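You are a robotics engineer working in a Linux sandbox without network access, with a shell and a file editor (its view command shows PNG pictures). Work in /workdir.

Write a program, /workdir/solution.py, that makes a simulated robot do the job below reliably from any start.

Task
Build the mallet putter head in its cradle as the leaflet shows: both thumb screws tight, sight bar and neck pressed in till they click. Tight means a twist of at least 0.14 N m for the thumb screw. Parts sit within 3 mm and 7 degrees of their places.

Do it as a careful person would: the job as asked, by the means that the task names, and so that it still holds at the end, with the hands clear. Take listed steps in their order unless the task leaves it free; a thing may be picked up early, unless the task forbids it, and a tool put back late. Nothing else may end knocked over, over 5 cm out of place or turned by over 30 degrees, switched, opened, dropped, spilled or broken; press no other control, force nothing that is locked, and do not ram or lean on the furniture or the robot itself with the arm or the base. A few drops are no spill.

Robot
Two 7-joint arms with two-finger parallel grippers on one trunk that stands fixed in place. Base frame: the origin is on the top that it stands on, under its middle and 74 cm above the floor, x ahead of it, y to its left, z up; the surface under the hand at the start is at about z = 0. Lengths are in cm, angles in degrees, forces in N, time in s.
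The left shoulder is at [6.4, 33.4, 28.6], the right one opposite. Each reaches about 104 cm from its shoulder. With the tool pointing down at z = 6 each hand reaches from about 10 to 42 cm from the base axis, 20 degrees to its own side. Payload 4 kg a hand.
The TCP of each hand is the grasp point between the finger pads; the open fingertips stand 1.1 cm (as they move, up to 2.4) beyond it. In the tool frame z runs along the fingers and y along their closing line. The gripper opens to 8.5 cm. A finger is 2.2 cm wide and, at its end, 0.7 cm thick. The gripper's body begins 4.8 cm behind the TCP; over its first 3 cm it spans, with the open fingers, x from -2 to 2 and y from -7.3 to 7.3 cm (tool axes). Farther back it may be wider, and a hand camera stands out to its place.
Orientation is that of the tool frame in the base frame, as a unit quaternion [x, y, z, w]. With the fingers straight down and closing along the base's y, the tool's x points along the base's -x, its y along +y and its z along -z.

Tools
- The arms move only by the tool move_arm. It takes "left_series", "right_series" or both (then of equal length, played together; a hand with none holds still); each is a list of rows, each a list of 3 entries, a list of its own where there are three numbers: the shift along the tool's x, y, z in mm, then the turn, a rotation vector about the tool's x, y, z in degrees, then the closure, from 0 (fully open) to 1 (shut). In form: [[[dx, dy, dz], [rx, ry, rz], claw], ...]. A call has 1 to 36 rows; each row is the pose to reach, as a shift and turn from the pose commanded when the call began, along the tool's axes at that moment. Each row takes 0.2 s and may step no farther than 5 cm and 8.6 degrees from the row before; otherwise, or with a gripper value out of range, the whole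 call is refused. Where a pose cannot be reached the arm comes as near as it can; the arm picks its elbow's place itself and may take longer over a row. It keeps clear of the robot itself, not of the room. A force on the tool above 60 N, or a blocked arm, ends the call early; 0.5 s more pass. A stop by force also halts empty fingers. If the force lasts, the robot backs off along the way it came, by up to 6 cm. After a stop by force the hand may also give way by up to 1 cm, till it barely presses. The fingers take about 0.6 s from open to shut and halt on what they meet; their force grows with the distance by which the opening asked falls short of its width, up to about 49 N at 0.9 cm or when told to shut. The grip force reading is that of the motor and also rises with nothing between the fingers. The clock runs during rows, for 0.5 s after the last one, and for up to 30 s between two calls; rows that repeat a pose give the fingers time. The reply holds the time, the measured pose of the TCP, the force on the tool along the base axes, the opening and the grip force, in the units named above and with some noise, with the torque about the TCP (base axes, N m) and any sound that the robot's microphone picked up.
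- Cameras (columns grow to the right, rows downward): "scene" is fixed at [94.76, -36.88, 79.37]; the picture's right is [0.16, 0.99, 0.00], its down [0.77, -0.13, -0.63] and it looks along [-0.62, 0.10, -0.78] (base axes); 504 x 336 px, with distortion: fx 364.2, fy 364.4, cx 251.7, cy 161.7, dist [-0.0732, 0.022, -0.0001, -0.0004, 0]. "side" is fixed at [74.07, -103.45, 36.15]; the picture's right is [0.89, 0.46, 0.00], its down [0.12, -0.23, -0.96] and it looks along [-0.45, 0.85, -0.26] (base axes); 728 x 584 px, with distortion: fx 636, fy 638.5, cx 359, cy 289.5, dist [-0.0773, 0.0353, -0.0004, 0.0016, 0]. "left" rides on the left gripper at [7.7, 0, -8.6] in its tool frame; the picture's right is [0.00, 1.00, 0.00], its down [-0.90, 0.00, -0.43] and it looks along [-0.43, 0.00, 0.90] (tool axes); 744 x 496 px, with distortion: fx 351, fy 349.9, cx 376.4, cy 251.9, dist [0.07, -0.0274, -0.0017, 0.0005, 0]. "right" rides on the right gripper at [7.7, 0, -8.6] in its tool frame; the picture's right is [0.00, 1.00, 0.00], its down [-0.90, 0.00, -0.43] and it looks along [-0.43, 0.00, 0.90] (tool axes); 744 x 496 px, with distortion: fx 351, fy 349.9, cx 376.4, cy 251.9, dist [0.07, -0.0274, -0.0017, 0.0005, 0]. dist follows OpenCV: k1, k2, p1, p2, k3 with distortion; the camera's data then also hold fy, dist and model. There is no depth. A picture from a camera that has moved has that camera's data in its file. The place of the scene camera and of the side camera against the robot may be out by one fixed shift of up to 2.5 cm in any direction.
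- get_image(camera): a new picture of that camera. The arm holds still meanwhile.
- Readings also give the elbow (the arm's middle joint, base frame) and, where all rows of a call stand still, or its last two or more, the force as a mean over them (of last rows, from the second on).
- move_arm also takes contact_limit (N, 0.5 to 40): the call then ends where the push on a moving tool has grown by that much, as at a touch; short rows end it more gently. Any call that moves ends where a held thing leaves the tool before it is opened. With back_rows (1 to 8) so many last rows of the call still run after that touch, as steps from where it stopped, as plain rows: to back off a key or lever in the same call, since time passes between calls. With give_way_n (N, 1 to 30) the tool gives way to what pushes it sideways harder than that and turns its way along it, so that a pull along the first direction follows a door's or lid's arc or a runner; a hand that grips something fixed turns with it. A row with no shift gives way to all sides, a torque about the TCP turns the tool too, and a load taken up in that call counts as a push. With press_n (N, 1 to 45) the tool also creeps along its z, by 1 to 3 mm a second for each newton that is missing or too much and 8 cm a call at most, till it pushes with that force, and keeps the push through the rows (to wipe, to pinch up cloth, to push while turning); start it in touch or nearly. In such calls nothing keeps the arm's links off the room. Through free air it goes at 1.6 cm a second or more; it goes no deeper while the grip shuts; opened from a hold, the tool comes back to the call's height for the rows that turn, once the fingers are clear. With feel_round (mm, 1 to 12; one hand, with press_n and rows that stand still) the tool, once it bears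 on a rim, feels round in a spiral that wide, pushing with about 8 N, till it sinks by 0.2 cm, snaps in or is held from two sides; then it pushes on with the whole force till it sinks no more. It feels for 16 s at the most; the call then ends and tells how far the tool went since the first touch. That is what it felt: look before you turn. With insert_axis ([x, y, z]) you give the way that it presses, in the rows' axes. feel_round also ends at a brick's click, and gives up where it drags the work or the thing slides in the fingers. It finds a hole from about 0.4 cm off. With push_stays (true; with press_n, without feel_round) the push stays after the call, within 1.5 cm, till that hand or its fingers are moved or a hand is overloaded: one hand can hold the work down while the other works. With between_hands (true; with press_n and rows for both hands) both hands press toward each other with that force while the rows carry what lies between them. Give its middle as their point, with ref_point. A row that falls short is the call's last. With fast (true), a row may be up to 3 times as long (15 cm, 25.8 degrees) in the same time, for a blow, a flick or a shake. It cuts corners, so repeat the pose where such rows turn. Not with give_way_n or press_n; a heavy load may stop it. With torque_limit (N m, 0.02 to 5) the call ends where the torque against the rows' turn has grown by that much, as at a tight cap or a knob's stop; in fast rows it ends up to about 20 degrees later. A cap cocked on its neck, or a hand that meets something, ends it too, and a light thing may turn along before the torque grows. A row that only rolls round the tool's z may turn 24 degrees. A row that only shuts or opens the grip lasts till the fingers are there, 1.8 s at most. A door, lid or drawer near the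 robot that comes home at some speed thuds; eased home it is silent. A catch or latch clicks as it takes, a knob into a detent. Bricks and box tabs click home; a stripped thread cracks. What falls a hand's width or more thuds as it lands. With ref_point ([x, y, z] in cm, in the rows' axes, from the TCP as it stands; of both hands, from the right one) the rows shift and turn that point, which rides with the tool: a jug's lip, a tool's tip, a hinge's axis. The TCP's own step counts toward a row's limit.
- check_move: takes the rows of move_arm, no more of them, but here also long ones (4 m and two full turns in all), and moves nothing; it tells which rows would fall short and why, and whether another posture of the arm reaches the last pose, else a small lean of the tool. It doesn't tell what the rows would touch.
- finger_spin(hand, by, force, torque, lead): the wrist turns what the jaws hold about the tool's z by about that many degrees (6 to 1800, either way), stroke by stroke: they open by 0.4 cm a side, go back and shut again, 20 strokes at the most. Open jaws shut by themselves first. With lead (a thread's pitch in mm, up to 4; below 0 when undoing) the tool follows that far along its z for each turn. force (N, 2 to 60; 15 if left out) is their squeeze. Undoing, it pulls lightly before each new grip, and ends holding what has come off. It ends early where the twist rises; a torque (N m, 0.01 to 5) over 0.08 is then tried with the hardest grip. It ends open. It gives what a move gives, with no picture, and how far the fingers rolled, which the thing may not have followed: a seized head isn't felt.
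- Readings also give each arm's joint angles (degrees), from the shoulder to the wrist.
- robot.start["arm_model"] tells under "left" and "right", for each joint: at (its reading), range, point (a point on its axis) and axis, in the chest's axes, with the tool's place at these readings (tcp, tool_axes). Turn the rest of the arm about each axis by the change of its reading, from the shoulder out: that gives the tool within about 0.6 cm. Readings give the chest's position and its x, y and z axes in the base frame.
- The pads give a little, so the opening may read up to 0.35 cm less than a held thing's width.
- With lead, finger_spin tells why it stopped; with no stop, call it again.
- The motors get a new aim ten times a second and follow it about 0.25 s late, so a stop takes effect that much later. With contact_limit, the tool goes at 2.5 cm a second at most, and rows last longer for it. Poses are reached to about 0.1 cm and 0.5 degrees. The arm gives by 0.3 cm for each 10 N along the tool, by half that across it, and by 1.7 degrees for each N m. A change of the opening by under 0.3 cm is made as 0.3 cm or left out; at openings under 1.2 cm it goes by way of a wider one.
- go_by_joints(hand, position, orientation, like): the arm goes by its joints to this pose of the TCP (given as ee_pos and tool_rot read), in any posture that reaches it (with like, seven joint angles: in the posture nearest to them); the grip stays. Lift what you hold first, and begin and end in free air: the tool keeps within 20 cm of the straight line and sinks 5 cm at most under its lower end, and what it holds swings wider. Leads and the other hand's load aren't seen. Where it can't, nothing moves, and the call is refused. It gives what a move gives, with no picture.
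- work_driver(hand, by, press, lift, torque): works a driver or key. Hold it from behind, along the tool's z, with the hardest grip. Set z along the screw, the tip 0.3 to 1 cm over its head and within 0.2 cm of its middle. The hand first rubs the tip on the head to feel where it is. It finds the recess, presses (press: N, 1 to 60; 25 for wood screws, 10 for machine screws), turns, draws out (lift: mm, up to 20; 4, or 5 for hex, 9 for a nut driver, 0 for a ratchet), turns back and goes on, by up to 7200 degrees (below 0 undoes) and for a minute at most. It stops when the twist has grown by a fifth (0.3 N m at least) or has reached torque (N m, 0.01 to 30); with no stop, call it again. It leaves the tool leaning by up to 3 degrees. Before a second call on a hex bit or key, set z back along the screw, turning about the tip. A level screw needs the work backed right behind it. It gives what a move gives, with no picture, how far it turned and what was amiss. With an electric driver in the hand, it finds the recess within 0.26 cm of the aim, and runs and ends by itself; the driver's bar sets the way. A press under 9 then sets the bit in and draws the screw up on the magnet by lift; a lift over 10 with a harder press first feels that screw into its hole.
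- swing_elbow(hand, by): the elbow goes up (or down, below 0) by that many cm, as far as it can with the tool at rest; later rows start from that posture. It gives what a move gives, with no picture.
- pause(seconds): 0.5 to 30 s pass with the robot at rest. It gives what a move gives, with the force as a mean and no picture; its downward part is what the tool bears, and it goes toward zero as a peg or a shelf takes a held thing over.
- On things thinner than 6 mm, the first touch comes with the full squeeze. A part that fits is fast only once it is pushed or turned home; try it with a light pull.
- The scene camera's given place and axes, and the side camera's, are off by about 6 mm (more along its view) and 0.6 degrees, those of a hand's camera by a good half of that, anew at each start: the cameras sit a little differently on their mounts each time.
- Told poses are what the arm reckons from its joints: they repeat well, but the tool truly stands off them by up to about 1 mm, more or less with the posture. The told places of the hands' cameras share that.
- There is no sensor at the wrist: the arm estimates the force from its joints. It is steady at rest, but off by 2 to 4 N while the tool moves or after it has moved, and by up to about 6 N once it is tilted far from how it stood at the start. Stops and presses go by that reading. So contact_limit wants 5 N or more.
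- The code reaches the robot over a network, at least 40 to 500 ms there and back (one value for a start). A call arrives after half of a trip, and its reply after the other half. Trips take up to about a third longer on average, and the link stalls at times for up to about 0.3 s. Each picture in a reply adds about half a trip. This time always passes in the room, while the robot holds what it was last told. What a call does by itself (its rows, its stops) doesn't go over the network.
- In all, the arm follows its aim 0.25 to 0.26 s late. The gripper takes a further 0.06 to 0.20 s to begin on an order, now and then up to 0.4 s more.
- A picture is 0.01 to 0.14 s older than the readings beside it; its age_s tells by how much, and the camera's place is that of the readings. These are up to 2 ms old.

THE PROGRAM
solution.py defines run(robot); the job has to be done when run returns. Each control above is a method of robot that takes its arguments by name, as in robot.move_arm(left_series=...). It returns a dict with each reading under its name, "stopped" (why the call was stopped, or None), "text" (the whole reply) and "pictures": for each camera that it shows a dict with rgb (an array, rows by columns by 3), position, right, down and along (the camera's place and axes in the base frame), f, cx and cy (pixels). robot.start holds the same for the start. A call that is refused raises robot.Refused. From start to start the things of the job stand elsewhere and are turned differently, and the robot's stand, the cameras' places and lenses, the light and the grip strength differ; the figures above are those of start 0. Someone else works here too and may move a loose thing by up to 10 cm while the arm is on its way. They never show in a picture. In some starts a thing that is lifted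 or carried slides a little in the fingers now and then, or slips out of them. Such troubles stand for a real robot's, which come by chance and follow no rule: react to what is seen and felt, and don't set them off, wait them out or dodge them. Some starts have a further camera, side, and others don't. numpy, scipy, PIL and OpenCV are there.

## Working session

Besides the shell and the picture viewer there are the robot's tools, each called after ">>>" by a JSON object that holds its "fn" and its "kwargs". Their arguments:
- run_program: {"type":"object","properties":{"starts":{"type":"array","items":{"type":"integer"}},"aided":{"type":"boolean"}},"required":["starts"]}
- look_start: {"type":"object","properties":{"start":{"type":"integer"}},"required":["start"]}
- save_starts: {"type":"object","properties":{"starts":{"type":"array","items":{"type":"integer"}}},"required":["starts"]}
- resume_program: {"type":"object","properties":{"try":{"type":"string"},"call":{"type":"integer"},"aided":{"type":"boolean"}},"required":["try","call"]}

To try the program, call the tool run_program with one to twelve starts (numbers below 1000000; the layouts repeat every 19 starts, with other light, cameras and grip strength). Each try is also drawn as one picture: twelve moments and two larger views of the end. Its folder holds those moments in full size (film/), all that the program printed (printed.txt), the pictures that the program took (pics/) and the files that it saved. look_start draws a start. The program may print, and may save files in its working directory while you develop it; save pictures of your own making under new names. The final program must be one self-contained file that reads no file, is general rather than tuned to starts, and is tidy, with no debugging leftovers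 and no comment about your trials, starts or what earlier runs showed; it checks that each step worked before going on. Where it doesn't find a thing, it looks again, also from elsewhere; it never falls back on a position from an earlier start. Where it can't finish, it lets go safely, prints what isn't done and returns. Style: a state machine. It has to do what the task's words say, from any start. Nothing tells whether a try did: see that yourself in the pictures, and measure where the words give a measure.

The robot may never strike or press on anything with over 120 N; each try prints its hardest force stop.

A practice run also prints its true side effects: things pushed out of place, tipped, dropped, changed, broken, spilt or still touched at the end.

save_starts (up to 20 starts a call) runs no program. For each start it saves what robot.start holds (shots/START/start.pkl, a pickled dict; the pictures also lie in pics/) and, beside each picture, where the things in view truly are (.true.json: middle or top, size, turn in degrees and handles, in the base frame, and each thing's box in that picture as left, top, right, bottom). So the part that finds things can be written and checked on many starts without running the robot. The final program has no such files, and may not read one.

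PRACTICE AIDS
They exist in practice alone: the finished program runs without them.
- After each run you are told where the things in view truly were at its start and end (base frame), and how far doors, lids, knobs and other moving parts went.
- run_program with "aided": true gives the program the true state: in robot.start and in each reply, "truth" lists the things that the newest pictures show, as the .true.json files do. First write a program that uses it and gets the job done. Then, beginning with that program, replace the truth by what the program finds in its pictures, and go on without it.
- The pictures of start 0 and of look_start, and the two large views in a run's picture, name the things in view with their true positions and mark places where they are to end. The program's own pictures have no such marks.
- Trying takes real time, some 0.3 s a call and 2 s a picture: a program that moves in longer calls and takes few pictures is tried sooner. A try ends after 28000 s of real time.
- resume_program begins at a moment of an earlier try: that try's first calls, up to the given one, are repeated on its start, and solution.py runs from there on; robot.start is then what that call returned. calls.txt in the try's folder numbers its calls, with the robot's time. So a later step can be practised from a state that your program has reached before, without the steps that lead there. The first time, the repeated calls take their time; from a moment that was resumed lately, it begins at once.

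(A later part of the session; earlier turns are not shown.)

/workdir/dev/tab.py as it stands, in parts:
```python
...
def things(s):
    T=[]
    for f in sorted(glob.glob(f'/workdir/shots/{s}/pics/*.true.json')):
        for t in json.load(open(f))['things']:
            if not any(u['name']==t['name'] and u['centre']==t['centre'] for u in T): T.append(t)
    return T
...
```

```bash
cd /workdir && cat src/30_view.py
```

```text
# ------------------------------------------------------------------------------------------------
# Pictures, and measuring by edges
# ------------------------------------------------------------------------------------------------

def sample(image, pixels):
    pixels = np.asarray(pixels, np.float32)
    count = pixels.size // 2
    grid = np.zeros((count // 1024 + 1, 1024, 2), np.float32)
    grid.reshape(-1, 2)[:count] = pixels.reshape(-1, 2)
    values = cv2.remap(image, grid, None, cv2.INTER_LINEAR, borderMode=cv2.BORDER_REPLICATE)
    return values.reshape((-1,) + image.shape[2:])[:count].reshape(pixels.shape[:-1] + image.shape[2:])


class View:
    """A picture of a hand's camera; lens.error is how that camera sits off its told place."""

    def __init__(self, picture, lens, opening):
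        self.rgb, self.lens, self.opening = np.asarray(picture["rgb"]), lens, opening
        axes = np.array([picture["right"], picture["down"], picture["along"]], float).T
        self.told = pose_of(Rotation.from_matrix(axes).as_matrix(), picture["position"])
        self.tool = self.told @ inverse(MOUNT)
        self.focal = np.array([picture["f"], picture.get("fy", picture["f"])], float)
        self.middle = np.array([picture["cx"], picture["cy"]], float)
        self.distortion = np.array(picture.get("dist", np.zeros(5)), float)
        self.image = cv2.GaussianBlur(self.rgb.astype(np.float32), (0, 0), 0.7)
        self.clear = np.ones(self.rgb.shape[:2], np.uint8)
        self.clear[3:-3, 3:-3] = 0
        for prism in finger_prisms(opening):
            self.paint(self.clear, apply(self.tool, prism.corners))
        self.clear = 1 - cv2.dilate(self.clear, np.ones((7, 7), np.uint8))

    @property
    def pose(self):
        return self.told @ self.lens.error

    @property
    def eye(self):
        return self.pose[:3, 3]

    def project(self, points):
        local = apply(inverse(self.pose), points)
        plane = np.clip(local[..., :2] / np.maximum(local[..., 2:], 0.5), -1.5, 1.5)
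        x, y = plane[..., 0], plane[..., 1]
        square = np.minimum(x * x + y * y, 2.2)
        k1, k2, p1, p2, k3 = self.distortion
        gain = 1 + square * (k1 + square * (k2 + square * k3))
        bent = np.stack([x * gain + 2 * p1 * x * y + p2 * (square + 2 * x * x),
                         y * gain + p1 * (square + 2 * y * y) + 2 * p2 * x * y], -1)
        return np.where(local[..., 2:] > 0.5, bent * self.focal + self.middle, -1000.0)

    def rays(self, pixels):
        plane = (np.asarray(pixels, float).reshape(-1, 1, 2) - self.middle) / self.focal
        plane = cv2.undistortPoints(plane, np.eye(3), self.distortion)[:, 0]
        return unit(np.c_[plane, np.ones(len(plane))] @ self.pose[:3, :3].T)

    def on_plane(self, pixels, height):
        rays = self.rays(pixels)
        return self.eye + rays * ((height - self.eye[2]) / np.minimum(rays[:, 2], -0.05))[:, None]

    def scale(self, point):
        """Pixels to the cm at a point."""
        return self.focal[0] / max(apply(inverse(self.pose), point)[2], 1.0)

    def shows(self, pixels):
        column, row = np.moveaxis(np.rint(pixels).astype(int), -1, 0)
        rows, columns = self.clear.shape
        return self.clear[np.clip(row, 0, rows - 1), np.clip(column, 0, columns - 1)] > 0

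    def paint(self, mask, corners, value=1):
        """Fills in the picture of a convex body."""
        corners = corners[apply(inverse(self.pose), corners)[:, 2] > 0.5]
        if len(corners) > 16:
            pixels = self.project(corners)
        elif len(corners) > 2:
            shares = np.linspace(0, 1, 5)[:, None, None, None]
            pixels = self.project(shares * corners + (1 - shares) * corners[:, None]).reshape(-1, 2)
        else:
            return
        hull = cv2.convexHull(np.rint(pixels * 16).astype(np.int32))
        cv2.fillConvexPoly(mask, hull, value, shift=4)

    def silhouette(self, solid, pose):
        mask = np.zeros(self.clear.shape, np.uint8)
        for prism in solid.add:
            self.paint(mask, apply(pose, prism.corners))
        return mask

    def model_edges(self, solid, pose, others=()):
        """The edges that should show: points of the solid, their pixels, and normals there."""
        points, tangents = solid.visible_edges(apply(inverse(pose), self.eye))
        world = apply(pose, points)
        pixels = self.project(world)
        along = self.project(world + 0.02 * tangents @ pose[:3, :3].T) - pixels
        seen = self.shows(pixels) & (np.linalg.norm(along, axis=1) > 0.05)
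        for other, place in others:
            if seen.any():
                back = inverse(place)
                seen[seen] = ~other.hides(apply(back, world[seen]), apply(back, self.eye))
        along = unit(along[seen])
        return points[seen], pixels[seen], np.c_[along[:, 1], -along[:, 0]]

    def find_edges(self, pixels, normals, reach):
        """The offset to the likeliest edge along each normal, and the strength of that edge."""
        steps = np.arange(-reach - 1.5, reach + 1.51, 0.5)
        line = pixels[:, None] + steps[:, None] * normals[:, None]
        along = normals[:, None, ::-1] * (-1.2, 1.2)
        profile = sum(sample(self.image, line + side * along) for side in (-1, 0, 1)) / 3
        change = profile[:, 2:] - profile[:, :-2]
        grey = change.mean(-1, keepdims=True)
        slope = np.linalg.norm(grey + 2.5 * (change - grey), axis=-1)
        slope /= np.sqrt(profile[:, 1:-1].mean((1, 2))[:, None] / 100 + 0.15)
        left, middle, right = slope[:, :-2], slope[:, 1:-1], slope[:, 2:]
        offsets = steps[2:-2]
        merit = np.where((middle >= left) & (middle > right), middle / (middle + 25), 0)
        best = np.argmax(merit * np.exp(-0.7 * (offsets / reach) ** 2), axis=1)
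        rows = np.arange(len(pixels))
        left, middle, right = left[rows, best], middle[rows, best], right[rows, best]
        fine = 0.25 * (right - left) / np.maximum(2 * middle - left - right, 1e-6)
        return offsets[best] + np.clip(fine, -0.25, 0.25), np.where(merit[rows, best] > 0, middle, 0)


class Lens:
    def __init__(self):
        self.error = np.eye(4)


def edge_trust(strength):
    return np.clip((strength - 3) / 12, 0, 1)


def fit_edges(solid, pose, views, spread, reaches, others=(), lens=None):
    """Moves the solid till its edges lie on those of the pictures.

    spread: how far it may be off along and about the base axes.  reaches: how far (pixels) edges
    are sought in each round.  With a lens, its error is found as well.
    Gives the pose and the share of the edges that agree with the pictures.
    """
    lens_spread = [0.4] * 3 + [0.5] * 3 if lens else [1e-6] * 6
    stiffness = 1 / np.r_[spread, lens_spread] ** 2
    moved = np.zeros(12)
    for reach in reaches:
        found = []
        for view in views:
            points, pixels, normals = view.model_edges(solid, pose, others)
            if len(points) > 3:
                offsets, strength = view.find_edges(pixels, normals, reach)
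                found.append((view, points, pixels + offsets[:, None] * normals, normals,
                              edge_trust(strength)))
        if not found:
            return pose, 0.0
        trust = np.concatenate([entry[4] for entry in found])
        for width in (0.6 * reach, 0.4 * reach, 0.25 * reach):
            centre = apply(pose, solid.centre)
            rows, gaps = [], []
            for view, points, targets, normals, _ in found:
                world, camera = apply(pose, points), view.pose
                local = apply(inverse(camera), world)
                slope = normals * view.focal / local[:, 2:]
                slope = np.c_[slope, -(slope * local[:, :2]).sum(1) / local[:, 2]]
                push = slope @ camera[:3, :3].T
                rows.append(np.c_[push, np.radians(cross(world - centre, push)),
                                  -slope, -np.radians(cross(local, slope))])
                gaps.append(((targets - view.project(world)) * normals).sum(1))
            rows, gaps = np.vstack(rows), np.concatenate(gaps)
            weights = trust / (1 + (gaps / width) ** 2) ** 2 / (2 * width) ** 2
            step = np.linalg.solve(rows.T @ (rows * weights[:, None]) + np.diag(stiffness),
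                                   rows.T @ (weights * gaps) - stiffness * moved)
            moved += step
            pose = shift(*centre + step[:3]) @ turn(*step[3:6]) @ shift(*-centre) @ pose
            if lens:
                lens.error = lens.error @ shift(*step[6:9]) @ turn(*step[9:])
    return pose, float(np.mean(trust / (1 + gaps ** 4)))
```

```bash
cd /workdir && cat src/50_arm.py src/55_scene.py
```

```text
# ------------------------------------------------------------------------------------------------
# Arms
# ------------------------------------------------------------------------------------------------

ROW_SHIFT, ROW_TURN = 4.2, 7.6


def line(start, goal, step=ROW_SHIFT):
    """Poses from start (left out) straight to goal, a row apart."""
    distance, angle = difference(start, goal)
    count = int(max(distance / step, angle / ROW_TURN)) + 1
    return [between(start, goal, k / count) for k in range(1, count + 1)]


def raised(pose, by):
    return shift(z=by) @ pose


class Chain:
    """The kinematics of an arm."""

    def __init__(self, start, side):
        model = start["arm_model"][side]
        chest = pose_of(np.array(start["chest axes"], float).T, start["chest position"])
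        self.at, self.range = np.array(model["at"], float), np.array(model["range"], float)
        self.tool = chest @ pose_of(Rotation.from_matrix(np.array(model["tool_axes"]).T).as_matrix(),
                                    model["tcp"])
        points, axes = apply(chest, model["point"]), unit(np.array(model["axis"]) @ chest[:3, :3].T)
        self.base = np.array([points[0, 0], points[0, 1], 0.0])
        self.shoulder = np.array([points[0, 0], points[0, 1], points[1, 2]])
        self.lines = np.stack([np.c_[points, np.ones(7)], np.c_[axes, np.zeros(7)]], -1)
        self.twists = np.zeros((7, 4, 4))
        self.twists[:, :3, :3] = cross(np.eye(3)[None], axes[:, None])
        self.twists[:, :3, 3] = cross(points, axes)
        self.squares = self.twists @ self.twists

    def forward(self, joints):
        """The pose of the tool, and a point and the axis of each joint."""
        angles = np.radians(joints - self.at)[:, None, None]
        frames = np.eye(4) + np.sin(angles) * self.twists + (1 - np.cos(angles)) * self.squares
        for k in range(1, 7):
            frames[k] = frames[k - 1] @ frames[k]
        lines = frames @ self.lines
        return frames[6] @ self.tool, lines[:, :3, 0], lines[:, :3, 1]

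    def follow(self, joints, poses):
        """The joint angles along the poses, each reached by the least motion, as the arm does it.
        None if a pose is out of reach or a joint comes near its limit."""
        margin = np.array([5, 5, 5, 2.5, 6, 4, 6])
        low = np.minimum(self.range[:, 0] + margin, joints - 0.3)
        high = np.maximum(self.range[:, 1] - margin, joints + 0.3)
        track = []
        tool, points, axes = self.forward(joints)
        for pose in poses:
            for _ in range(12):
                error = np.concatenate([
                    pose[:3, 3] - tool[:3, 3],
                    30 * np.radians(rotation_vector(pose[:3, :3] @ tool[:3, :3].T))])
                if error @ error < 0.02:
                    break
                slopes = np.concatenate([cross(axes, tool[:3, 3] - points), 30 * axes], 1)
                step = np.degrees(slopes @ np.linalg.solve(slopes.T @ slopes + np.eye(6), error))
                joints = joints + step * min(1, 10 / np.abs(step).max())
                tool, points, axes = self.forward(joints)
            else:
                return None
            if (joints < low).any() or (joints > high).any():
                return None
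            track.append(joints)
        return track

    def link_balls(self, joints):
        """Balls that cover the base and the upper arm (the first 13), and the forearm."""
        points = self.forward(joints)[1]
        stations = ((self.base, self.shoulder, (4.9, 4.9, 4.9, 5.0, 5.6, 6.6)),
                    (self.shoulder, points[3], (7.2, 6.6, 5.6, 5.2, 5.2, 5.8, 6.6)),
                    (points[3], points[5], (6.6, 5.6, 5.0, 4.6, 4.8, 5.2)))
        return np.vstack([np.c_[np.linspace(a, b, len(radii)), radii] for a, b, radii in stations])

    def to_polar(self, tool):
        """Radius and azimuth of the wrist, height of the TCP, the tool's lean (two) and roll."""
        x, y, _ = apply(tool, (0, 0, -WRIST)) - self.base
        azimuth = np.degrees(np.arctan2(y, x))
        local = turn(z=-azimuth) @ tool
        plumb = swung(local, 2, -UP)
        lean = rotation_vector(local[:3, :3] @ plumb[:3, :3].T)
        return np.array([np.hypot(x, y), azimuth, tool[2, 3], lean[0], lean[1], yaw_of(plumb)])

    def from_polar(self, polar):
        radius, azimuth, height, lean_x, lean_y, roll = polar
        tool = (shift(*self.base) @ turn(z=azimuth) @ shift(radius) @ turn(lean_x, lean_y)
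                @ turn(z=roll) @ turn(x=180) @ shift(z=WRIST))
        tool[2, 3] = height
        return tool

    def sweep(self, start, goal, winding=0, bow=0.0):
        """Poses from start to goal round the arm's base, bowed in or out on the way."""
        start = self.to_polar(start)
        change = self.to_polar(goal) - start + (0, 0, 0, 0, 0, winding)

        def at(share):
            bowed = bow * np.sin(np.pi * share)
            return self.from_polar(start + share * change + (bowed, 0, 0, 0, 0, 0))

        marks = [at(k / 8) for k in range(9)]
        rates = np.array([difference(a, b) for a, b in zip(marks, marks[1:])])
        count = int(8 * (rates / (ROW_SHIFT, ROW_TURN)).max()) + 1
        return [at(k / count) for k in range(1, count)] + [goal]

    def strain(self, tools):
        """How awkward tool poses are with the elbow up; inf where they are out of reach."""
        offset = tools[:, :3, 3] - WRIST * tools[:, :3, 2] - self.shoulder
        span = np.linalg.norm(offset, axis=1)
        along = offset / span[:, None]
        above = unit(UP - along * along[:, 2:])
        cosine = np.clip((31.4 ** 2 + span ** 2 - 42.1 ** 2) / (2 * 31.4 * span), -1, 1)[:, None]
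        forearm = cosine * along - np.sqrt(1 - cosine ** 2) * above
        bend = np.degrees(np.arccos(np.clip((forearm * tools[:, :3, 2]).sum(1), -1, 1)))
        inwards = -(unit(offset[:, :2]) * unit(tools[:, :2, 0])).sum(1)
        strain = (np.clip(31 - span, 0, None) / 4 + np.clip(span - 65, 0, None) / 5
                  + np.clip(bend - 95, 0, None) / 10 + 3 * np.clip(inwards - 0.6, 0, None))
        return np.where((span > 25.3) & (span < 72.3) & (bend < 113), strain, np.inf)


class Arm:
    """An arm with its hand and camera.  Both arms share the newest readings."""

    def __init__(self, robot, side, readings):
        self.robot, self.side, self.readings = robot, side, readings
        self.chain, self.lens = Chain(robot.start, side), Lens()
        self.asked = FULL_OPENING
        self.parked = False

    def read(self, name):
        return np.array(self.readings[self.side + "_" + name], float)

    @property
    def tool(self):
        return pose_of(Rotation.from_quat(self.read("tool_rot")).as_matrix(), self.read("ee_pos"))

    @property
    def joints(self):
        return self.read("joint angles")

    @property
    def opening(self):
        return float(np.clip(self.read("opening"), 0, FULL_OPENING))

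    def balls(self):
        hand = carried(self.tool, hand_balls(round(self.opening, 1)))[0]
        return np.vstack([self.chain.link_balls(self.joints), hand[hand[:, 3] > 0]])

    def call(self, control, **arguments):
        reply = getattr(self.robot, control)(**arguments)
        self.readings.update(reply)
        return reply

    def rows(self, poses):
        back, claw = inverse(self.tool), float(1 - self.asked / FULL_OPENING)
        return [[(10 * step[:3, 3]).tolist(), rotation_vector(step[:3, :3]).tolist(), claw]
                for step in (back @ pose for pose in poses)]

    def move(self, poses, **options):
        """Runs through the poses; gives why the arm stopped early, or None."""
        poses = list(poses)
        while poses:
            start = self.tool
            poses[:1] = line(start, poses[0], 4.9)
            count = next((k for k, pose in enumerate(poses)
                          if k == 36 or difference(start, pose)[1] > 125), len(poses))
            series = {self.side + "_series": self.rows(poses[:count])}
            stopped = self.call("move_arm", **series, **options)["stopped"]
            if stopped:
                return stopped
            poses = poses[count:]
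        return None

    def settle(self, pose, tolerance=0.02):
        """Takes out what is left between the measured pose and the wanted one."""
        for _ in range(3):
            distance, angle = difference(self.tool, pose)
            if distance < tolerance and angle < 10 * tolerance:
                break
            self.move([pose])

    def set_opening(self, opening):
        self.asked = float(np.clip(opening, 0, FULL_OPENING))
        self.move([self.tool])

    def can_reach(self, poses):
        """Asks the robot, which also knows how near it may come to itself."""
        reply = self.robot.check_move(**{self.side + "_series": self.rows(poses)})
        return "fall short" not in reply["text"]

    def look(self):
        picture = self.robot.get_image(camera=self.side)["pictures"][self.side]
        return View(picture, self.lens, self.opening)


# ------------------------------------------------------------------------------------------------
# Keeping clear of things
# ------------------------------------------------------------------------------------------------

WORK_DEPTH = 38.0


def ball_gap(balls, others):
    """The least gap between balls (pose, ball, 4) and others (the same, or one set for all)."""
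    others = others.reshape((-1,) + others.shape[-2:])
    squares = ((balls[..., :3] ** 2).sum(-1)[:, :, None] + (others[..., :3] ** 2).sum(-1)[:, None]
               - 2 * balls[..., :3] @ others[..., :3].transpose(0, 2, 1))
    gaps = np.sqrt(np.maximum(squares, 0)) - balls[:, :, None, 3] - others[:, None, :, 3]
    return gaps.min((1, 2))


class Scene:
    """The things on the table, as far as they are known."""

    def __init__(self):
        self.things = []

    def all(self, kind):
        return [thing for thing in self.things if thing.kind is kind]

    def first(self, kind):
        return next(iter(self.all(kind)), None)

    def gap(self, balls, ignore=()):
        """For each set of balls (pose, ball, 4), the least gap to the table and what is on it.
        Gaps over 2 count as 2; tall things and the wall behind the leaflet get a margin."""
        centres, radii = balls[..., :3].reshape(-1, 3), balls[..., 3].reshape(-1)
        gaps = np.minimum(centres[:, 2] - radii, 2.0)
        solids = [(thing.kind.solid, thing.pose, 1.5 if thing.kind is LEAFLET else 0.0)
                  for thing in self.things if thing not in ignore]
        for solid, pose, margin in solids + [(POLE, np.eye(4), 0.7)]:
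            corners = apply(pose, solid.corners)
            near = np.flatnonzero(centres[:, 2] - radii < corners[:, 2].max() + 2 + margin)
            for axis in (0, 1):
                reach = radii[near] + 2 + margin
                near = near[(centres[near, axis] + reach > corners[:, axis].min())
                            & (centres[near, axis] - reach < corners[:, axis].max())]
            if len(near):
                distance = solid.distance(apply(inverse(pose), centres[near]))
                gaps[near] = np.minimum(gaps[near], distance - radii[near] - margin)
        cradle = self.first(CRADLE)
        if cradle:
            gaps = np.minimum(gaps, WORK_DEPTH - apply(inverse(cradle.pose), centres)[:, 1] - radii)
        return gaps.reshape(balls.shape[:2]).min(1)


class Router:
    """Finds ways for an arm while the other one stands still."""

    def __init__(self, scene, arm, other_balls):
        self.scene, self.chain, self.other_balls = scene, arm.chain, other_balls

    def gaps(self, track, poses, balls, ignore):
        """At each pose, the gap round the hand (given as balls) and the gap round the arm."""
        hand = carried(poses, balls)
        links = np.array([self.chain.link_balls(joints) for joints in track])
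        arm = np.min([self.scene.gap(links[:, 7:], ignore),
                      ball_gap(np.concatenate([hand, links[:, 6:]], 1), self.other_balls) - 0.5,
                      ball_gap(hand, links[:, :13])], axis=0)
        return self.scene.gap(hand, ignore), arm

    def straight(self, joints, poses, ignore=()):
        """The joint angles at the end of a short way close to the work, or None."""
        track = self.chain.follow(joints, poses)
        if track is None or self.gaps(track, poses, HAND_BALLS, ignore)[1].min() < 0:
            return None
        return track[-1]

    def route(self, joints, start, goal, balls, ignore=(), floor=0.0):
        """A way through free air and the joint angles at its end, or None.  The balls cover the
        hand and its load; between the ends they keep above the floor."""
        lows = [(lambda at: (at[0, :, 2] - at[0, :, 3]).min())(carried(pose, balls))
                for pose in (start, goal)]
        roll = self.chain.to_polar(goal)[5] - self.chain.to_polar(start)[5]
        windings = [0] if abs(roll) < 100 else [0, -360 * np.sign(roll)]
        shapes = ((0, 0), (5, 0), (0, -10), (11, 0), (5, 8), (11, -14), (31, 0), (31, -15))
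        for (height, bow), winding in itertools.product(shapes, windings):
            top, end = (raised(pose, max(max(height, floor) - low, 0))
                        for pose, low in zip((start, goal), lows))
            poses = line(start, top) + self.chain.sweep(top, end, winding, bow) + line(end, goal)
            poses = [b for a, b in zip([start] + poses, poses) if not np.allclose(a, b)] or [goal]
            hand = self.scene.gap(carried([start] + poses, balls), ignore)
            if hand[1:].min() < min(1.0, hand[0] - 0.1, max(hand[-1] - 0.1, 0.2)):
                continue
            track = self.chain.follow(joints, poses)
            if track is not None:
                arm = self.gaps([joints] + track, [start] + poses, balls, ignore)[1]
                if arm[1:].min() >= min(0.0, arm[0] - 0.1) and arm[-1] >= 0:
                    return poses, track[-1]
        return None
```

```bash
cd /workdir; cat dev/dv.py dev/tab.py dev/sv.py dev/col.py dev/e4.py dev/hook.py dev/t2.py dev/mont.py
```

```text
"""dev helpers: exec the src files into this namespace"""
import glob, pickle, sys, os, json, time
for _f in sorted(glob.glob('/workdir/src/*.py')): exec(compile(open(_f).read(),_f,'exec'))
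np.set_printoptions(linewidth=200,suppress=True,precision=3)
def loadview(f,lens,opening=8.5):
    d=pickle.load(open(f,'rb')); v=View(list(d['pictures'].values())[0],lens,opening); v.name=f.split('/')[-1][:-4]; return v
def overlay(v,items,centre=None,half=None,zoom=2,reach=3,marks=True,text=''):
    im=cv2.resize(v.rgb,None,fx=zoom,fy=zoom,interpolation=cv2.INTER_CUBIC)
    Z=lambda p:tuple(int(round(a)) for a in (np.array(p)+.5)*zoom-.5)
    for solid,pose in items:
        pts,px,n=v.model_edges(solid,pose)
        if len(pts)<2: continue
        off,s=v.find_edges(px,n,reach)
        for p,o,t in zip(px,off,edge_trust(s)):
            cv2.circle(im,Z(p),1,((0,255,0) if abs(o)<.7 else (255,255,0) if abs(o)<1.4 else (255,0,0)) if t>.3 and marks else (255,0,255),-1)
    if centre is not None:
        c=Z(v.project(np.array(centre,float))); h=[int(a*zoom) for a in np.broadcast_to(half,2)]
        im=cv2.copyMakeBorder(im,h[1],h[1],h[0],h[0],cv2.BORDER_CONSTANT)
        c=np.clip(c,0,[v.rgb.shape[1]*zoom,v.rgb.shape[0]*zoom]).astype(int)
        im=im[c[1]:c[1]+2*h[1],c[0]:c[0]+2*h[0]].copy()
    cv2.putText(im,getattr(v,'name','')+' '+text,(2,12),0,.42,(255,255,0))
    return im
def save(f,ims,cols):
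    h=max(i.shape[0] for i in ims); w=max(i.shape[1] for i in ims)
    W=np.zeros((h*((len(ims)+cols-1)//cols),w*cols,3),np.uint8)
    for k,i in enumerate(ims): W[(k//cols)*h:(k//cols)*h+i.shape[0],(k%cols)*w:(k%cols)*w+i.shape[1]]=i
    cv2.imwrite(f,W[...,::-1])
def P(pose): return '[%.3f %.3f %.3f | yaw %.2f tilt %.2f]'%(*pose[:3,3],yaw_of(pose),tilt_of(pose))
def L(lens): return np.r_[lens.error[:3,3],rotation_vector(lens.error[:3,:3])]
def fit_shape(make,par,free,groups,rounds=(4,3,2,2),sig=0.15):
    """groups: list of dict(pose,views,spread,lens(bool)). joint fit of shape params, poses, lenses"""
    par=dict(par); par0=dict(par)
    for reach in rounds:
        solid=make(**par); S0,cr=solid.edges(); dS=[]
        for k in free:
            for e in (2e-4,-2e-4):
                S1,_=make(**{**par,k:par[k]+e}).edges()
                if S1.shape==S0.shape and np.abs(S1-S0)[:,0].max()<.01: break
            else: print('param',k,'changes sampling'); S1=S0
            dS.append((S1[:,0]-S0[:,0])/e)
        dS=np.array(dS); from scipy.spatial import cKDTree; tree=cKDTree(S0[:,0])
        n=len(free); N=n+12*len(groups); H=np.zeros((N,N)); b=np.zeros(N); allg=[]
        for gi,g in enumerate(groups):
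            pose=g['pose']; centre=apply(pose,solid.centre)
            for v in g['views']:
                pts,px,nr=v.model_edges(solid,pose,g.get('others',()))
                if len(pts)<4: continue
                off,st=v.find_edges(px,nr,reach); idx=tree.query(pts)[1]
                world=apply(pose,pts); cam=v.pose; local=apply(inverse(cam),world)
                sl=nr*v.focal/local[:,2:]; sl=np.c_[sl,-(sl*local[:,:2]).sum(1)/local[:,2]]; push=sl@cam[:3,:3].T
                J=np.zeros((len(pts),N))
                if n: J[:,:n]=np.einsum('kij,ij->ik',dS[:,idx]@pose[:3,:3].T,push)
                J[:,n+12*gi:n+12*gi+12]=np.c_[push,np.radians(cross(world-centre,push)),-sl,-np.radians(cross(local,sl))]
                w=edge_trust(st)/(1+(off/(.35*reach))**2)**2
                H+=J.T@(J*w[:,None]); b+=J.T@(w*off); allg.append(off[edge_trust(st)>.5])
        st=np.r_[[1/sig**2]*n,np.concatenate([1/np.r_[g['spread'],([.4]*3+[.5]*3 if g.get('lens') else [1e-6]*6)]**2 for g in groups])]
        b[:n]-=st[:n]*np.array([par[k]-par0[k] for k in free])
        for gi,g in enumerate(groups):
            i=n+12*gi
            if g.get('lens'): b[i+6:i+12]-=st[i+6:i+12]*L(g['views'][0].lens)
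            if 'z' in g: b[i+2]-=st[i+2]*(g['pose'][2,3]-g['z'])
        step=np.linalg.solve(H+np.diag(st),b)
        for k,s in zip(free,step): par[k]+=s
        for gi,g in enumerate(groups):
            s=step[n+12*gi:n+12*gi+12]; c=apply(g['pose'],solid.centre)
            g['pose']=shift(*c+s[:3])@turn(*s[3:6])@shift(*-c)@g['pose']
            l=g['views'][0].lens; l.error=l.error@shift(*s[6:9])@turn(*s[9:])
    sd=np.sqrt(np.diag(np.linalg.inv(H+np.diag(st))))
    print('median |gap| %.2f'%np.median(np.abs(np.concatenate(allg))),{k:'%.3f(%.3f)'%(par[k],s) for k,s in zip(free,sd)})
    return par,make(**par)
def loadlog(run):
    f=glob.glob(f'/workdir/runs/{run}*/log.pk')[0]; log=pickle.load(open(f,'rb'))
    for n,k,r in log:
        for p in (r.get('pictures') or {}).values(): p['rgb']=cv2.imdecode(np.frombuffer(p['rgb'],np.uint8),-1)
    return log
class Fake:
    """kinematics-only robot"""
    class Refused(Exception): pass
    def __init__(s,start):
        s.start=start; s.ch={h:Chain(start,h) for h in('left','right')}; s.r={k:v for k,v in start.items() if k not in('pictures',)}; s.n=0
    def put(s,h,q):
        T=s.ch[h].forward(q)[0]; s.r[h+'_joint angles']=list(q); s.r[h+'_ee_pos']=list(T[:3,3]); s.r[h+'_tool_rot']=list(Rotation.from_matrix(T[:3,:3]).as_quat())
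    def move_arm(s,left_series=None,right_series=None,**kw):
        s.n+=1; s.r['stopped']=None; s.r['text']=''
        for h,rows in(('left',left_series),('right',right_series)):
            if not rows: continue
            assert len(rows)<=36
            T=pose_of(Rotation.from_quat(s.r[h+'_tool_rot']).as_matrix(),s.r[h+'_ee_pos']); ps=[T@shift(*np.array(r[0])/10)@turn(*r[1]) for r in rows]
            for a,b in zip([T]+ps,ps):
                d,an=difference(a,b); assert d<=5 and an<=8.6,(d,an)
            rng=s.ch[h].range; s.ch[h].range=rng+[-2.4,2.4]
            tr=s.ch[h].follow(np.array(s.r[h+'_joint angles']),ps); s.ch[h].range=rng
            if tr is None: s.r['stopped']='blocked'; print('FAKE: blocked'); continue
            s.put(h,tr[-1]); s.r[h+'_ee_pos']=list(ps[-1][:3,3]); s.r[h+'_tool_rot']=list(Rotation.from_matrix(ps[-1][:3,:3]).as_quat())
            s.r[h+'_opening']=8.5*(1-rows[-1][2]); s.r['time']+=.2*len(rows)+.8
        return dict(s.r)
    def check_move(s,**kw): return {'text':'every row is in reach'}
    def swing_elbow(s,hand,by):
        ch=s.ch[hand]; q=np.array(s.r[hand+'_joint angles']); T=ch.forward(q)[0]
        for k in range(300):
            t,p,a=ch.forward(q); J=np.c_[cross(a,t[:3,3]-p),30*a].T; n=np.linalg.svd(J)[2][-1]
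            dz=cross(a[:3],p[3]-p[:3])[:,2]@n[:3]
            if abs(dz)<.15: break
            tr=ch.follow(q+np.sign(dz*by)*n*1.5,[T])
            if tr is None or (np.abs(tr[0][[0,2,4,6]])>169).any(): break
            q=tr[0]; s.r['time']+=.04
        s.r[hand+'_joint angles']=list(q); s.r[hand+'_elbow']=list(ch.forward(q)[1][3]); return dict(s.r)
    def get_image(s,camera):
        T=pose_of(Rotation.from_quat(s.r[camera+'_tool_rot']).as_matrix(),s.r[camera+'_ee_pos'])@MOUNT; s.r['time']+=.3
        return {'pictures':{camera:{**s.start['pictures'][camera],'position':T[:3,3],'right':T[:3,0],'down':T[:3,1],'along':T[:3,2]}}}
def start_of(s): return pickle.load(open(f'/workdir/shots/{s}/start.pkl','rb'))
import json,glob
sh={'mallet body':'B','face insert':'I','brass weight':'Wb','red weight':'Wr','crown plate':'C','thumb screw':'S','sight bar':'Sb','putter neck':'N','leaflet':'L','parts block':'Bl','crown rest':'R'}
def things(s):
    T=[]
    for f in sorted(glob.glob(f'/workdir/shots/{s}/pics/*.true.json')):
        for t in json.load(open(f))['things']:
            if not any(u['name']==t['name'] and u['centre']==t['centre'] for u in T): T.append(t)
    return T
if __name__=='__main__':
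  for s in range(19):
    T=things(s); T.sort(key=lambda t:list(sh).index(t['name']) if t['name'] in sh else 99)
    print(s,' '.join('%s(%.0f,%.0f,%.1f|%d%s)'%(sh.get(t['name'],t['name']),*t['centre'],t['yaw'],'/%d'%t['tilt'] if t['tilt'] else '') for t in T))
import sys; sys.path.insert(0,'/workdir/dev')
from dv import *
def survey_views(run):
    log=loadlog(run); lens={'left':Lens(),'right':Lens()}; vs=[]
    for n,k,r in log:
        for c,p in (r.get('pictures') or {}).items():
            if c in lens: v=View(p,lens[c],8.5); v.name=f'{run[4:]} {c} {len(vs)}'; v.side=c; vs.append(v)
    return vs
if __name__=='__main__':
    ims=[]
    for r in sys.argv[1:]:
        vs=survey_views(r); ims+=[overlay(v,[],zoom=.85) for v in vs[2:8]]
    save('tmp/a.png',ims,3)
import sys; sys.path.insert(0,'/workdir/dev')
from sv import *
from tab import things
KIND={k.name:k for k in list(STOCK)+[LEAFLET]}
def calib(vs):
    P_=open_pads()
    for side in ('left','right'):
        ws=[v for v in vs if v.side==side]; l=ws[0].lens; keep=[(v.told,v.clear) for v in ws]
        for v in ws: v.told=MOUNT.copy(); v.clear=np.ones_like(v.clear); v.clear[-4:]=0
        fit_edges(P_,np.eye(4),ws,[1e-4]*6,(30,20,14,9,6,4,3,2,2),lens=l)
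        for v,(t,c) in zip(ws,keep): v.told=t; v.clear=c
def logs(im):
    l=np.log(im+6); return np.stack([l[...,0]-l[...,1],l[...,2]-l[...,1],l[...,1]],-1)
def matcol(v):
    f=logs(v.image[::4,::4])[v.clear[::4,::4]>0]; g=(f[:,0]+f[:,1]<-.25)&(f[:,0]<-.05)&(f[:,1]<0); return np.median(f[g],0),f[g]
if __name__=='__main__':
  import collections
  D=collections.defaultdict(list); rng=np.random.default_rng(0)
  for s in (19,20,21,22,23,24,26,27,30,31):
    vs=survey_views(f'008_start{s}'); calib(vs); T=things(s%19)
    for v in vs:
        m,g=matcol(v); F=logs(v.image)-m
        if v is vs[2] or v is vs[3]: print(s,v.side,m.round(2),end=' ')
        for t in T:
            if t['name'] not in KIND or t['name'] in('leaflet','crown rest') or t['tilt']>12 and 'neck' not in t['name']: continue
            top=t['foot_top_z'][1]; pts={'mallet body':[(2.2,-1,0),(-2.2,-1,0),(0,4,0),(0,-3,0)],'crown plate':[(2.4,-1,0),(-2.4,-1,0)],'parts block':[(0,0,0),(-7,0,0),(7,-3,0)],'sight bar':[(.8,0,0),(-.8,0,0)],'putter neck':[(0,0,0)]}.get(t['name'],[(0,0,0)])
            if t['name']=='mallet body': top=1.8
            if t['name']=='crown plate': top=t['centre'][2]+.4
            if t['name']=='putter neck': top=1.3 if t['tilt']>50 else 5
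            w=apply(flat(*t['centre'][:2],top,t['yaw']),pts); px=v.project(w); ok=v.shows(px)&(np.linalg.norm(w-v.eye,axis=1)<58)
            D[t['name']]+=list(sample(F.astype(np.float32),px)[ok])
        w=np.c_[rng.uniform(15,40,400),rng.uniform(-55,15,400),np.zeros(400)]
        ok=np.all([np.hypot(*(w[:,:2]-t['centre'][:2]).T)>(max(t['size'][:2])*.72+4) for t in T],0)&(np.hypot(*(w[:,:2]-(6,-33)).T)>16)
        px=v.project(w); D['mat']+=list(sample(F.astype(np.float32),px)[ok&v.shows(px)])
    print()
  cols={'mat':(0,140,0),'mallet body':(255,255,255),'crown plate':(60,60,255),'parts block':(200,120,60),'sight bar':(255,255,150),'putter neck':(0,255,255),'thumb screw':(255,0,255),'brass weight':(255,200,0),'red weight':(255,0,0),'face insert':(150,150,150)}
  im=np.zeros((800,1900,3),np.uint8)
  for k,c in cols.items():
    for u,w,l in D[k]:
        r=1 if k=='mat' else 2
        cv2.circle(im,(int(200+u*400),int(300-w*300)),r,c,-1); cv2.circle(im,(int(1200+u*400),int(400-l*250)),r,c,-1)
  for a in np.arange(-.4,2,.2):
    for x0 in(200,1200): cv2.putText(im,'%.1f'%a,(int(x0+a*400),790),0,.4,(255,255,255))
  for a in np.arange(-1.6,1.6,.2): cv2.putText(im,'%.1f'%a,(0,int(300-a*300)),0,.4,(255,255,255)); cv2.putText(im,'%.1f'%a,(1000,int(400-a*250)),0,.4,(255,255,255))
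  cv2.imwrite('tmp/a.png',im[...,::-1])


def run(robot):
    readings = dict(robot.start); arms = [Arm(robot, s, readings) for s in ('left', 'right')]
    scene = Scene()
    def go(arm, polar, floor=28):
        other = arms[1 - arms.index(arm)]; goal = arm.chain.from_polar(np.array(polar, float))
        way = Router(scene, arm, other.balls()).route(arm.joints, arm.tool, goal, hand_balls(8.5), floor=floor)
        if way is None: print('no way', arm.side, polar); return False
        t = readings['time']; st = arm.move(way[0])
        print(arm.side, polar, 'rows', len(way[0]), 't %.1f' % (readings['time'] - t), st, 'err', np.round(difference(arm.tool, goal), 2), 'q', np.round(arm.joints), 'dq', np.round(arm.joints - way[1]))
        return True
    def swing(arm):
        t = readings['time']; r = arm.call('swing_elbow', hand=arm.side, by=30); print('  swing %.1f s' % (readings['time'] - t), np.round(arm.joints), r['stopped'], r['text'][:150].replace('\n', ' ') if arm.side == 'left' else '')
    lf = [t for t in robot.start.get('truth', []) if t['name'] == 'leaflet']
    if lf:
        t = lf[0]; yaw = -90 if t['yaw'] < -68 else -45
        scene.things += [Thing(LEAFLET, flat(*t['centre'][:2], 0, t['yaw'])), Thing(CRADLE, flat(*t['centre'][:2], 0, yaw) @ shift(y=-23))]
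    for arm in arms: arm.move(line(arm.tool, raised(arm.tool, max(31 - arm.tool[2, 3], 0.1))))
    L, R = arms
    for arm, s in ((L, -1), (R, 1)):
        if go(arm, (31, s * 25, 31, 0, 0, 0)): arm.look()
    for arm, s in ((R, 1), (L, -1)):
        for pols in (((33, -25 * s, 30, 0, -12, 0), (30, -5 * s, 30, 0, 0, -40 * s), (28, 10 * s, 30, 0, 0, -70 * s)), ((44, 12 * s, 30, 0, -22, 0), (34, 35 * s, 30, 0, -22, 0))):
            for pol in pols:
                if go(arm, pol): arm.look(); break
        swing(arm); go(arm, (31, -60, 31, 0, 0, 0)) if arm is R else 0


# ---- dev hook: logs every call ----
import pickle as _pk, time as _tm, traceback as _tb
class Spy:
    def __init__(s, robot):
        s._r = robot; s.start = robot.start; s.Refused = robot.Refused; s.log = []; s.t0 = _tm.time(); s.wall = 0.
    def __getattr__(s, name):
        def f(**kw):
            t = _tm.time(); r = getattr(s._r, name)(**kw); s.wall += _tm.time() - t
            s.log.append((name, kw, r))
            return r
        return f
    def dump(s):
        def enc(r):
            r = dict(r)
            if r.get('pictures'): r['pictures'] = {k: {**p, 'rgb': cv2.imencode('.png', np.asarray(p['rgb']))[1].tobytes()} for k, p in r['pictures'].items()}
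            return r
        _pk.dump([('start', {}, enc(s.start))] + [(n, k, enc(r)) for n, k, r in s.log], open('log.pk', 'wb'))
        print('calls', len(s.log), 'real %.0f s, of which robot %.0f s' % (_tm.time() - s.t0, s.wall))
_run = run
def run(robot):
    spy = Spy(robot)
    try: _run(spy)
    except Exception: print(_tb.format_exc())
    finally: spy.dump()
import sys; sys.path.insert(0,'/workdir/dev')
from dv import *
exec(open('/workdir/dev/e4.py').read())
for s in (0,3):
    t=time.time(); f=Fake(start_of(s)); run(f); print(f.r['time'],time.time()-t)
import sys
from PIL import Image, ImageDraw
def mont(files,out,cols=2,scale=1.0,crop=None):
    ims=[Image.open(f).convert('RGB') for f in files]
    if crop: ims=[i.crop(crop) for i in ims]
    w=int(max(i.size[0] for i in ims)*scale); h=int(max(i.size[1] for i in ims)*scale)
    W=Image.new('RGB',(w*cols,h*((len(ims)+cols-1)//cols)))
    for k,(i,f) in enumerate(zip(ims,files)):
        i=i.resize((int(i.size[0]*scale),int(i.size[1]*scale)),Image.LANCZOS)
        ImageDraw.Draw(i).text((3,3),f.split('/')[-1],fill=(255,255,0))
        W.paste(i,((k%cols)*w,(k//cols)*h))
    W.save(out)
if __name__=='__main__':
    a=sys.argv[1:]; crop=None
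    if a[0].startswith('c='): crop=tuple(map(int,a[0][2:].split(','))); a=a[1:]
    mont(a[3:],a[0],int(a[1]),float(a[2]),crop)
```

View /workdir/start0/pics/000_scene.png

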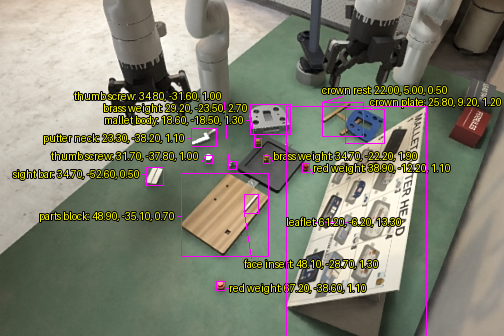

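```bash
cd /workdir && python3 dev/tab.py; python3 - <<'E'
import sys; sys.path.insert(0,'dev')
from tab import things
import json
for t in things(0): print(json.dumps(t))
E
python3 dev/sv.py 008_start19
```

```text
0 B(19,-18,1.3|90) I(48,-29,1.3|-45) Wb(35,-22,1.9|34) Wb(29,-24,2.7|97) Wr(67,-39,1.1|92) Wr(39,-12,1.1|-117) C(26,9,1.2|137/8) S(35,-32,1.0|-32/90) S(32,-38,1.0|-50) Sb(35,-53,0.5|68) N(23,-38,1.1|163/90) L(61,-6,13.3|-32) Bl(49,-35,0.7|-45) R(22,5,0.5|-59)
1 B(31,16,1.3|-97) I(30,-21,1.3|-91) Wb(13,-15,1.1|-172) Wb(27,-9,1.7|14/90) Wr(35,-21,1.1|-132) Wr(20,-11,2.7|93) C(38,39,0.4|-127) S(14,9,1.0|-89) S(37,-9,1.0|134) Sb(32,-42,0.5|-169) N(7,-15,1.1|-21/90) L(53,2,13.3|-82) Bl(26,-26,0.7|-91) R(28,30,0.5|-90) ferrules carton(67,40,2.8|-93)
2 B(14,-13,1.3|-121) I(32,-42,1.3|-87) Wb(28,-10,1.1|24) Wb(19,-44,1.1|75) Wr(37,-30,1.1|86) Wr(19,-26,1.1|-71) C(34,24,1.0|151/6) S(37,-34,1.0|-1) S(38,-10,1.0|149) Sb(27,-25,2.1|11) N(40,-21,1.1|139/90) L(56,-23,13.3|-95) Bl(29,-47,0.7|-87) R(33,14,0.5|-90) ferrules carton(72,25,2.8|-93) masking tape(70,-63,1.3|-90)
3 B(22,3,1.3|111) I(38,-33,1.3|-101) Wb(25,-12,2.7|-99) Wb(39,-18,1.1|-29) Wr(16,-38,1.1|-138) Wr(19,-8,1.1|-117) C(39,38,0.4|0) S(40,-7,1.0|-51) S(33,-19,0.8|-5/57) Sb(27,-19,1.4|-115/28) N(9,-15,1.1|-46/90) L(56,-21,13.3|-90) Bl(33,-37,0.7|-101) R(33,24,0.5|-90) masking tape(70,-53,1.3|-90) mug(58,-73,4.8|-50)
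4 B(14,-18,1.3|-96) I(54,-32,1.3|-54) Wb(25,-6,1.1|156) Wb(66,-36,1.1|149) Wr(51,-53,1.1|-162) Wr(40,-40,1.1|-14) C(15,14,1.1|99/5) S(32,-9,1.0|106) S(29,-26,1.0|-66) Sb(34,-38,0.5|-31) N(21,-29,1.1|25/90) L(52,-3,13.3|-49) Bl(54,-39,0.7|-54)
5 B(17,-4,1.3|57) I(46,-27,1.3|-39) Wb(54,-21,1.1|22) Wb(56,-26,1.1|-95) Wr(44,-47,1.1|21) Wr(43,-15,1.1|121) C(0,19,1.2|0/7) S(30,-2,1.0|70) S(40,-22,1.0|130/180) Sb(29,-38,0.5|-157) N(53,-34,4.3|-39/3) L(42,6,13.3|-43) Bl(47,-33,0.7|-39) masking tape(87,-16,1.3|-45)
6 B(28,10,1.3|-168) I(38,-31,1.3|-97) Wb(29,-8,1.9|24) Wb(20,-25,1.1|6) Wr(17,-40,1.1|177) Wr(42,-12,1.1|53) C(24,38,0.4|-27) S(26,-22,1.0|-10) S(40,-2,1.0|166) Sb(21,-7,0.5|-169) N(21,-18,1.1|-25/90) L(58,-3,13.3|-98) Bl(34,-36,0.7|-97) R(33,24,0.5|-90) masking tape(70,-53,1.3|-90)
7 B(13,-17,1.3|-54) I(35,-51,1.3|-91) Wb(25,-32,2.7|-99) Wb(25,-28,2.7|99) Wr(41,-52,1.1|48) Wr(31,-28,1.9|47) C(32,8,1.1|148/9) S(14,-34,1.0|96) S(20,-35,1.0|76) Sb(18,-51,0.5|141) N(39,-38,1.1|121/90) L(58,-21,13.3|-78) Bl(31,-56,0.7|-91) R(28,1,0.5|-107)
8 B(20,10,1.3|-79) I(32,-30,1.3|-91) Wb(20,-2,1.1|109) Wb(22,-18,0.9|-118/90) Wr(22,-14,0.9|176/90) Wr(21,-9,0.9|68/90) C(35,23,1.2|73/10) S(32,2,1.0|-88/180) S(9,-26,1.0|41) Sb(15,-22,0.5|-143) N(43,-28,1.1|136/90) L(58,-12,13.3|-84) Bl(28,-35,0.7|-91) R(40,21,0.5|-108) masking tape(70,-53,1.3|-90) mug(58,-73,4.8|-50)
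9 B(31,17,1.3|132) I(34,-18,1.3|-90) Wb(22,3,1.1|-5) Wb(27,-2,1.9|-49) Wr(17,-28,1.1|-134) Wr(30,-9,1.9|33) C(26,42,1.0|15/7) S(44,-24,1.0|-141) S(39,-9,1.0|20) Sb(26,-29,1.9|0) N(13,-18,1.1|-25/90) L(58,8,13.3|-81) Bl(30,-23,0.7|-90) R(33,34,0.5|-90)
10 B(15,9,1.3|44) I(34,-32,1.3|-89) Wb(17,-36,1.1|-38) Wb(28,-16,2.7|-95) Wr(40,-44,1.1|80) Wr(40,-36,1.1|-180) C(48,18,0.4|-62) S(35,-21,1.0|-74) S(19,-9,1.0|-66) Sb(40,-6,0.5|-147) N(10,-20,1.1|-106/90) L(57,-22,13.3|-97) Bl(30,-37,0.7|-89) mug(58,-73,4.8|-50) masking tape(70,-53,1.3|-90) shaft shims carton(72,-70,2.8|-95)
11 B(28,-7,1.3|105) I(51,-32,1.3|-37) Wb(42,-27,1.9|118) Wb(41,-45,1.1|-26) Wr(45,-19,1.1|-157) Wr(24,-25,1.1|109) C(6,-16,0.4|146) S(26,-32,1.0|174) S(62,-20,1.0|102) Sb(28,-39,0.5|-138) N(40,-52,1.1|-173/90) L(49,4,13.3|-46) Bl(53,-38,0.7|-37)
12 B(23,-5,1.3|-106) I(40,-41,1.3|-123) Wb(26,-23,1.7|82/90) Wb(16,-32,1.1|3) Wr(19,-38,1.1|176) Wr(32,-10,1.1|78) C(41,20,1.0|49/5) S(42,-22,1.0|103) S(42,-28,1.0|-73) Sb(34,-16,2.1|48) N(15,-20,1.1|159/90) L(57,-17,13.3|-92) Bl(34,-43,0.7|-123) R(33,14,0.5|-90)
13 B(15,2,1.3|-159) I(35,-30,1.3|-94) Wb(43,-7,1.1|122) Wb(36,-15,2.7|-177) Wr(27,-9,1.9|-109) Wr(28,-14,1.9|-158) C(26,34,0.9|33/6) S(21,-9,1.0|-73) S(41,-31,1.0|150) Sb(8,-22,0.5|-148) N(40,-9,1.1|140/90) L(58,-13,13.3|-86) Bl(31,-34,0.7|-94) R(33,24,0.5|-90) masking tape(70,-53,1.3|-90)
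14 B(17,17,1.3|72) I(34,-30,1.3|-93) Wb(19,-14,1.1|128) Wb(31,-9,1.9|-75) Wr(42,-36,1.1|-168) Wr(39,-20,1.1|103) C(34,21,1.2|80/8) S(35,-2,1.0|84) S(38,-15,1.0|29) Sb(28,-19,1.0|-93/11) N(16,-32,1.1|-65/90) L(57,-19,13.3|-95) Bl(30,-35,0.7|-93) R(34,29,0.5|-114) masking tape(70,-53,1.3|-90) mug(58,-73,4.8|-50)
15 B(21,-10,1.3|-144) I(47,-36,1.3|-31) Wb(38,-18,1.9|-134) Wb(35,-36,1.1|33) Wr(34,-19,1.9|61) Wr(26,-18,1.1|127) C(19,21,0.4|120) S(18,-23,1.0|158) S(38,-30,1.0|-90) Sb(43,-24,2.1|161) N(55,-29,1.1|148/90) L(59,-4,13.3|-52) Bl(49,-42,0.7|-31)
16 B(16,-3,1.3|65) I(44,-24,1.3|-45) Wb(33,-22,0.9|-37/90) Wb(23,-13,1.9|-154) Wr(28,-26,1.1|-65) Wr(50,-22,1.1|-128) C(27,17,0.4|137) S(35,-39,1.0|-82) S(47,-13,1.0|-20) Sb(37,-15,2.1|149) N(32,-1,1.1|164/90) L(53,-0,13.3|-45) Bl(44,-30,0.7|-45)
17 B(12,3,1.3|96) I(33,-27,1.3|-88) Wb(20,-16,1.1|-139) Wb(44,-34,1.1|139) Wr(41,-43,1.1|-21) Wr(35,-1,0.9|-81/90) C(24,25,1.0|-170/5) S(41,-12,1.0|109) S(39,-18,1.0|-97) Sb(18,-38,0.5|141) N(12,-14,1.1|163/90) L(56,-3,13.3|-95) Bl(29,-32,0.7|-88) R(33,24,0.5|-90) mug(58,-73,4.8|-50) masking tape(70,-53,1.3|-90)
18 B(19,3,1.3|15) I(29,-39,1.3|-100) Wb(35,-20,1.1|135) Wb(36,-40,1.1|31) Wr(21,-25,1.1|-145) Wr(24,-18,1.9|24) C(7,18,0.4|-46) S(36,-6,1.0|175) S(37,-30,1.0|-35) Sb(12,-13,0.5|41) N(33,-26,1.1|170/90) L(52,-17,13.3|-94) Bl(24,-43,0.7|-100) masking tape(65,-58,1.3|-90) mug(53,-78,4.8|-50) shaft shims carton(67,-75,2.8|-95)
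{"name": "mallet body", "centre": [18.6, -18.5, 1.3], "size": [11.2, 10.2, 2.6], "yaw": 90.0, "tilt": 0, "foot_top_z": [0.0, 2.6]}
{"name": "face insert", "centre": [48.1, -28.7, 1.3], "size": [5.4, 0.5, 2.2], "yaw": -45.0, "tilt": 0, "foot_top_z": [0.2, 2.4], "box": [181, 162, 215, 199]}
{"name": "brass weight", "centre": [34.7, -22.2, 1.9], "size": [1.8, 1.8, 2.2], "yaw": 34.0, "tilt": 0, "foot_top_z": [0.8, 3.0], "box": [222, 38, 245, 60]}
{"name": "brass weight", "centre": [29.2, -23.5, 2.7], "size": [1.8, 1.8, 2.2], "yaw": 97.0, "tilt": 0, "foot_top_z": [1.6, 3.8]}
{"name": "red weight", "centre": [67.2, -38.6, 1.1], "size": [1.8, 1.8, 2.2], "yaw": 92.0, "tilt": 0, "foot_top_z": [0.0, 2.2], "box": [149, 303, 168, 320]}
{"name": "red weight", "centre": [38.9, -12.2, 1.1], "size": [1.8, 1.8, 2.2], "yaw": -117.0, "tilt": 0, "foot_top_z": [0.0, 2.2], "box": [327, 87, 345, 106]}
{"name": "crown plate", "centre": [25.8, 9.2, 1.2], "size": [11.2, 9.4, 0.8], "yaw": 137.0, "tilt": 8, "foot_top_z": [0.0, 2.4], "box": [515, -3, 572, 31]}
{"name": "thumb screw", "centre": [34.8, -31.6, 1.0], "size": [2.0, 2.0, 2.0], "yaw": -32.0, "tilt": 90, "foot_top_z": [-0.4, 2.4], "box": [126, 33, 155, 58]}
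{"name": "thumb screw", "centre": [31.7, -37.8, 1.0], "size": [2.0, 2.0, 2.0], "yaw": -50.0, "tilt": 0, "foot_top_z": [0.0, 2.1], "box": [49, -3, 79, 23]}
{"name": "sight bar", "centre": [34.7, -52.6, 0.5], "size": [2.9, 5.1, 1.0], "yaw": 68.0, "tilt": 0, "foot_top_z": [0.0, 1.0]}
{"name": "putter neck", "centre": [23.3, -38.2, 1.1], "size": [2.2, 2.7, 8.2], "yaw": 163.0, "tilt": 90, "foot_top_z": [0.0, 2.2]}
{"name": "leaflet", "centre": [61.2, -6.2, 13.3], "size": [42.0, 19.3, 26.5], "yaw": -32.0, "tilt": 0, "foot_top_z": [0.0, 26.5], "box": [258, 85, 706, 507]}
{"name": "parts block", "centre": [48.9, -35.1, 0.7], "size": [19.0, 13.0, 1.4], "yaw": -45.0, "tilt": 0, "foot_top_z": [0.0, 1.4], "box": [54, 79, 243, 269]}
{"name": "crown rest", "centre": [22.0, 5.0, 0.5], "size": [12.4, 8.2, 1.0], "yaw": -59.0, "tilt": 0, "foot_top_z": [0.0, 1.0]}
```

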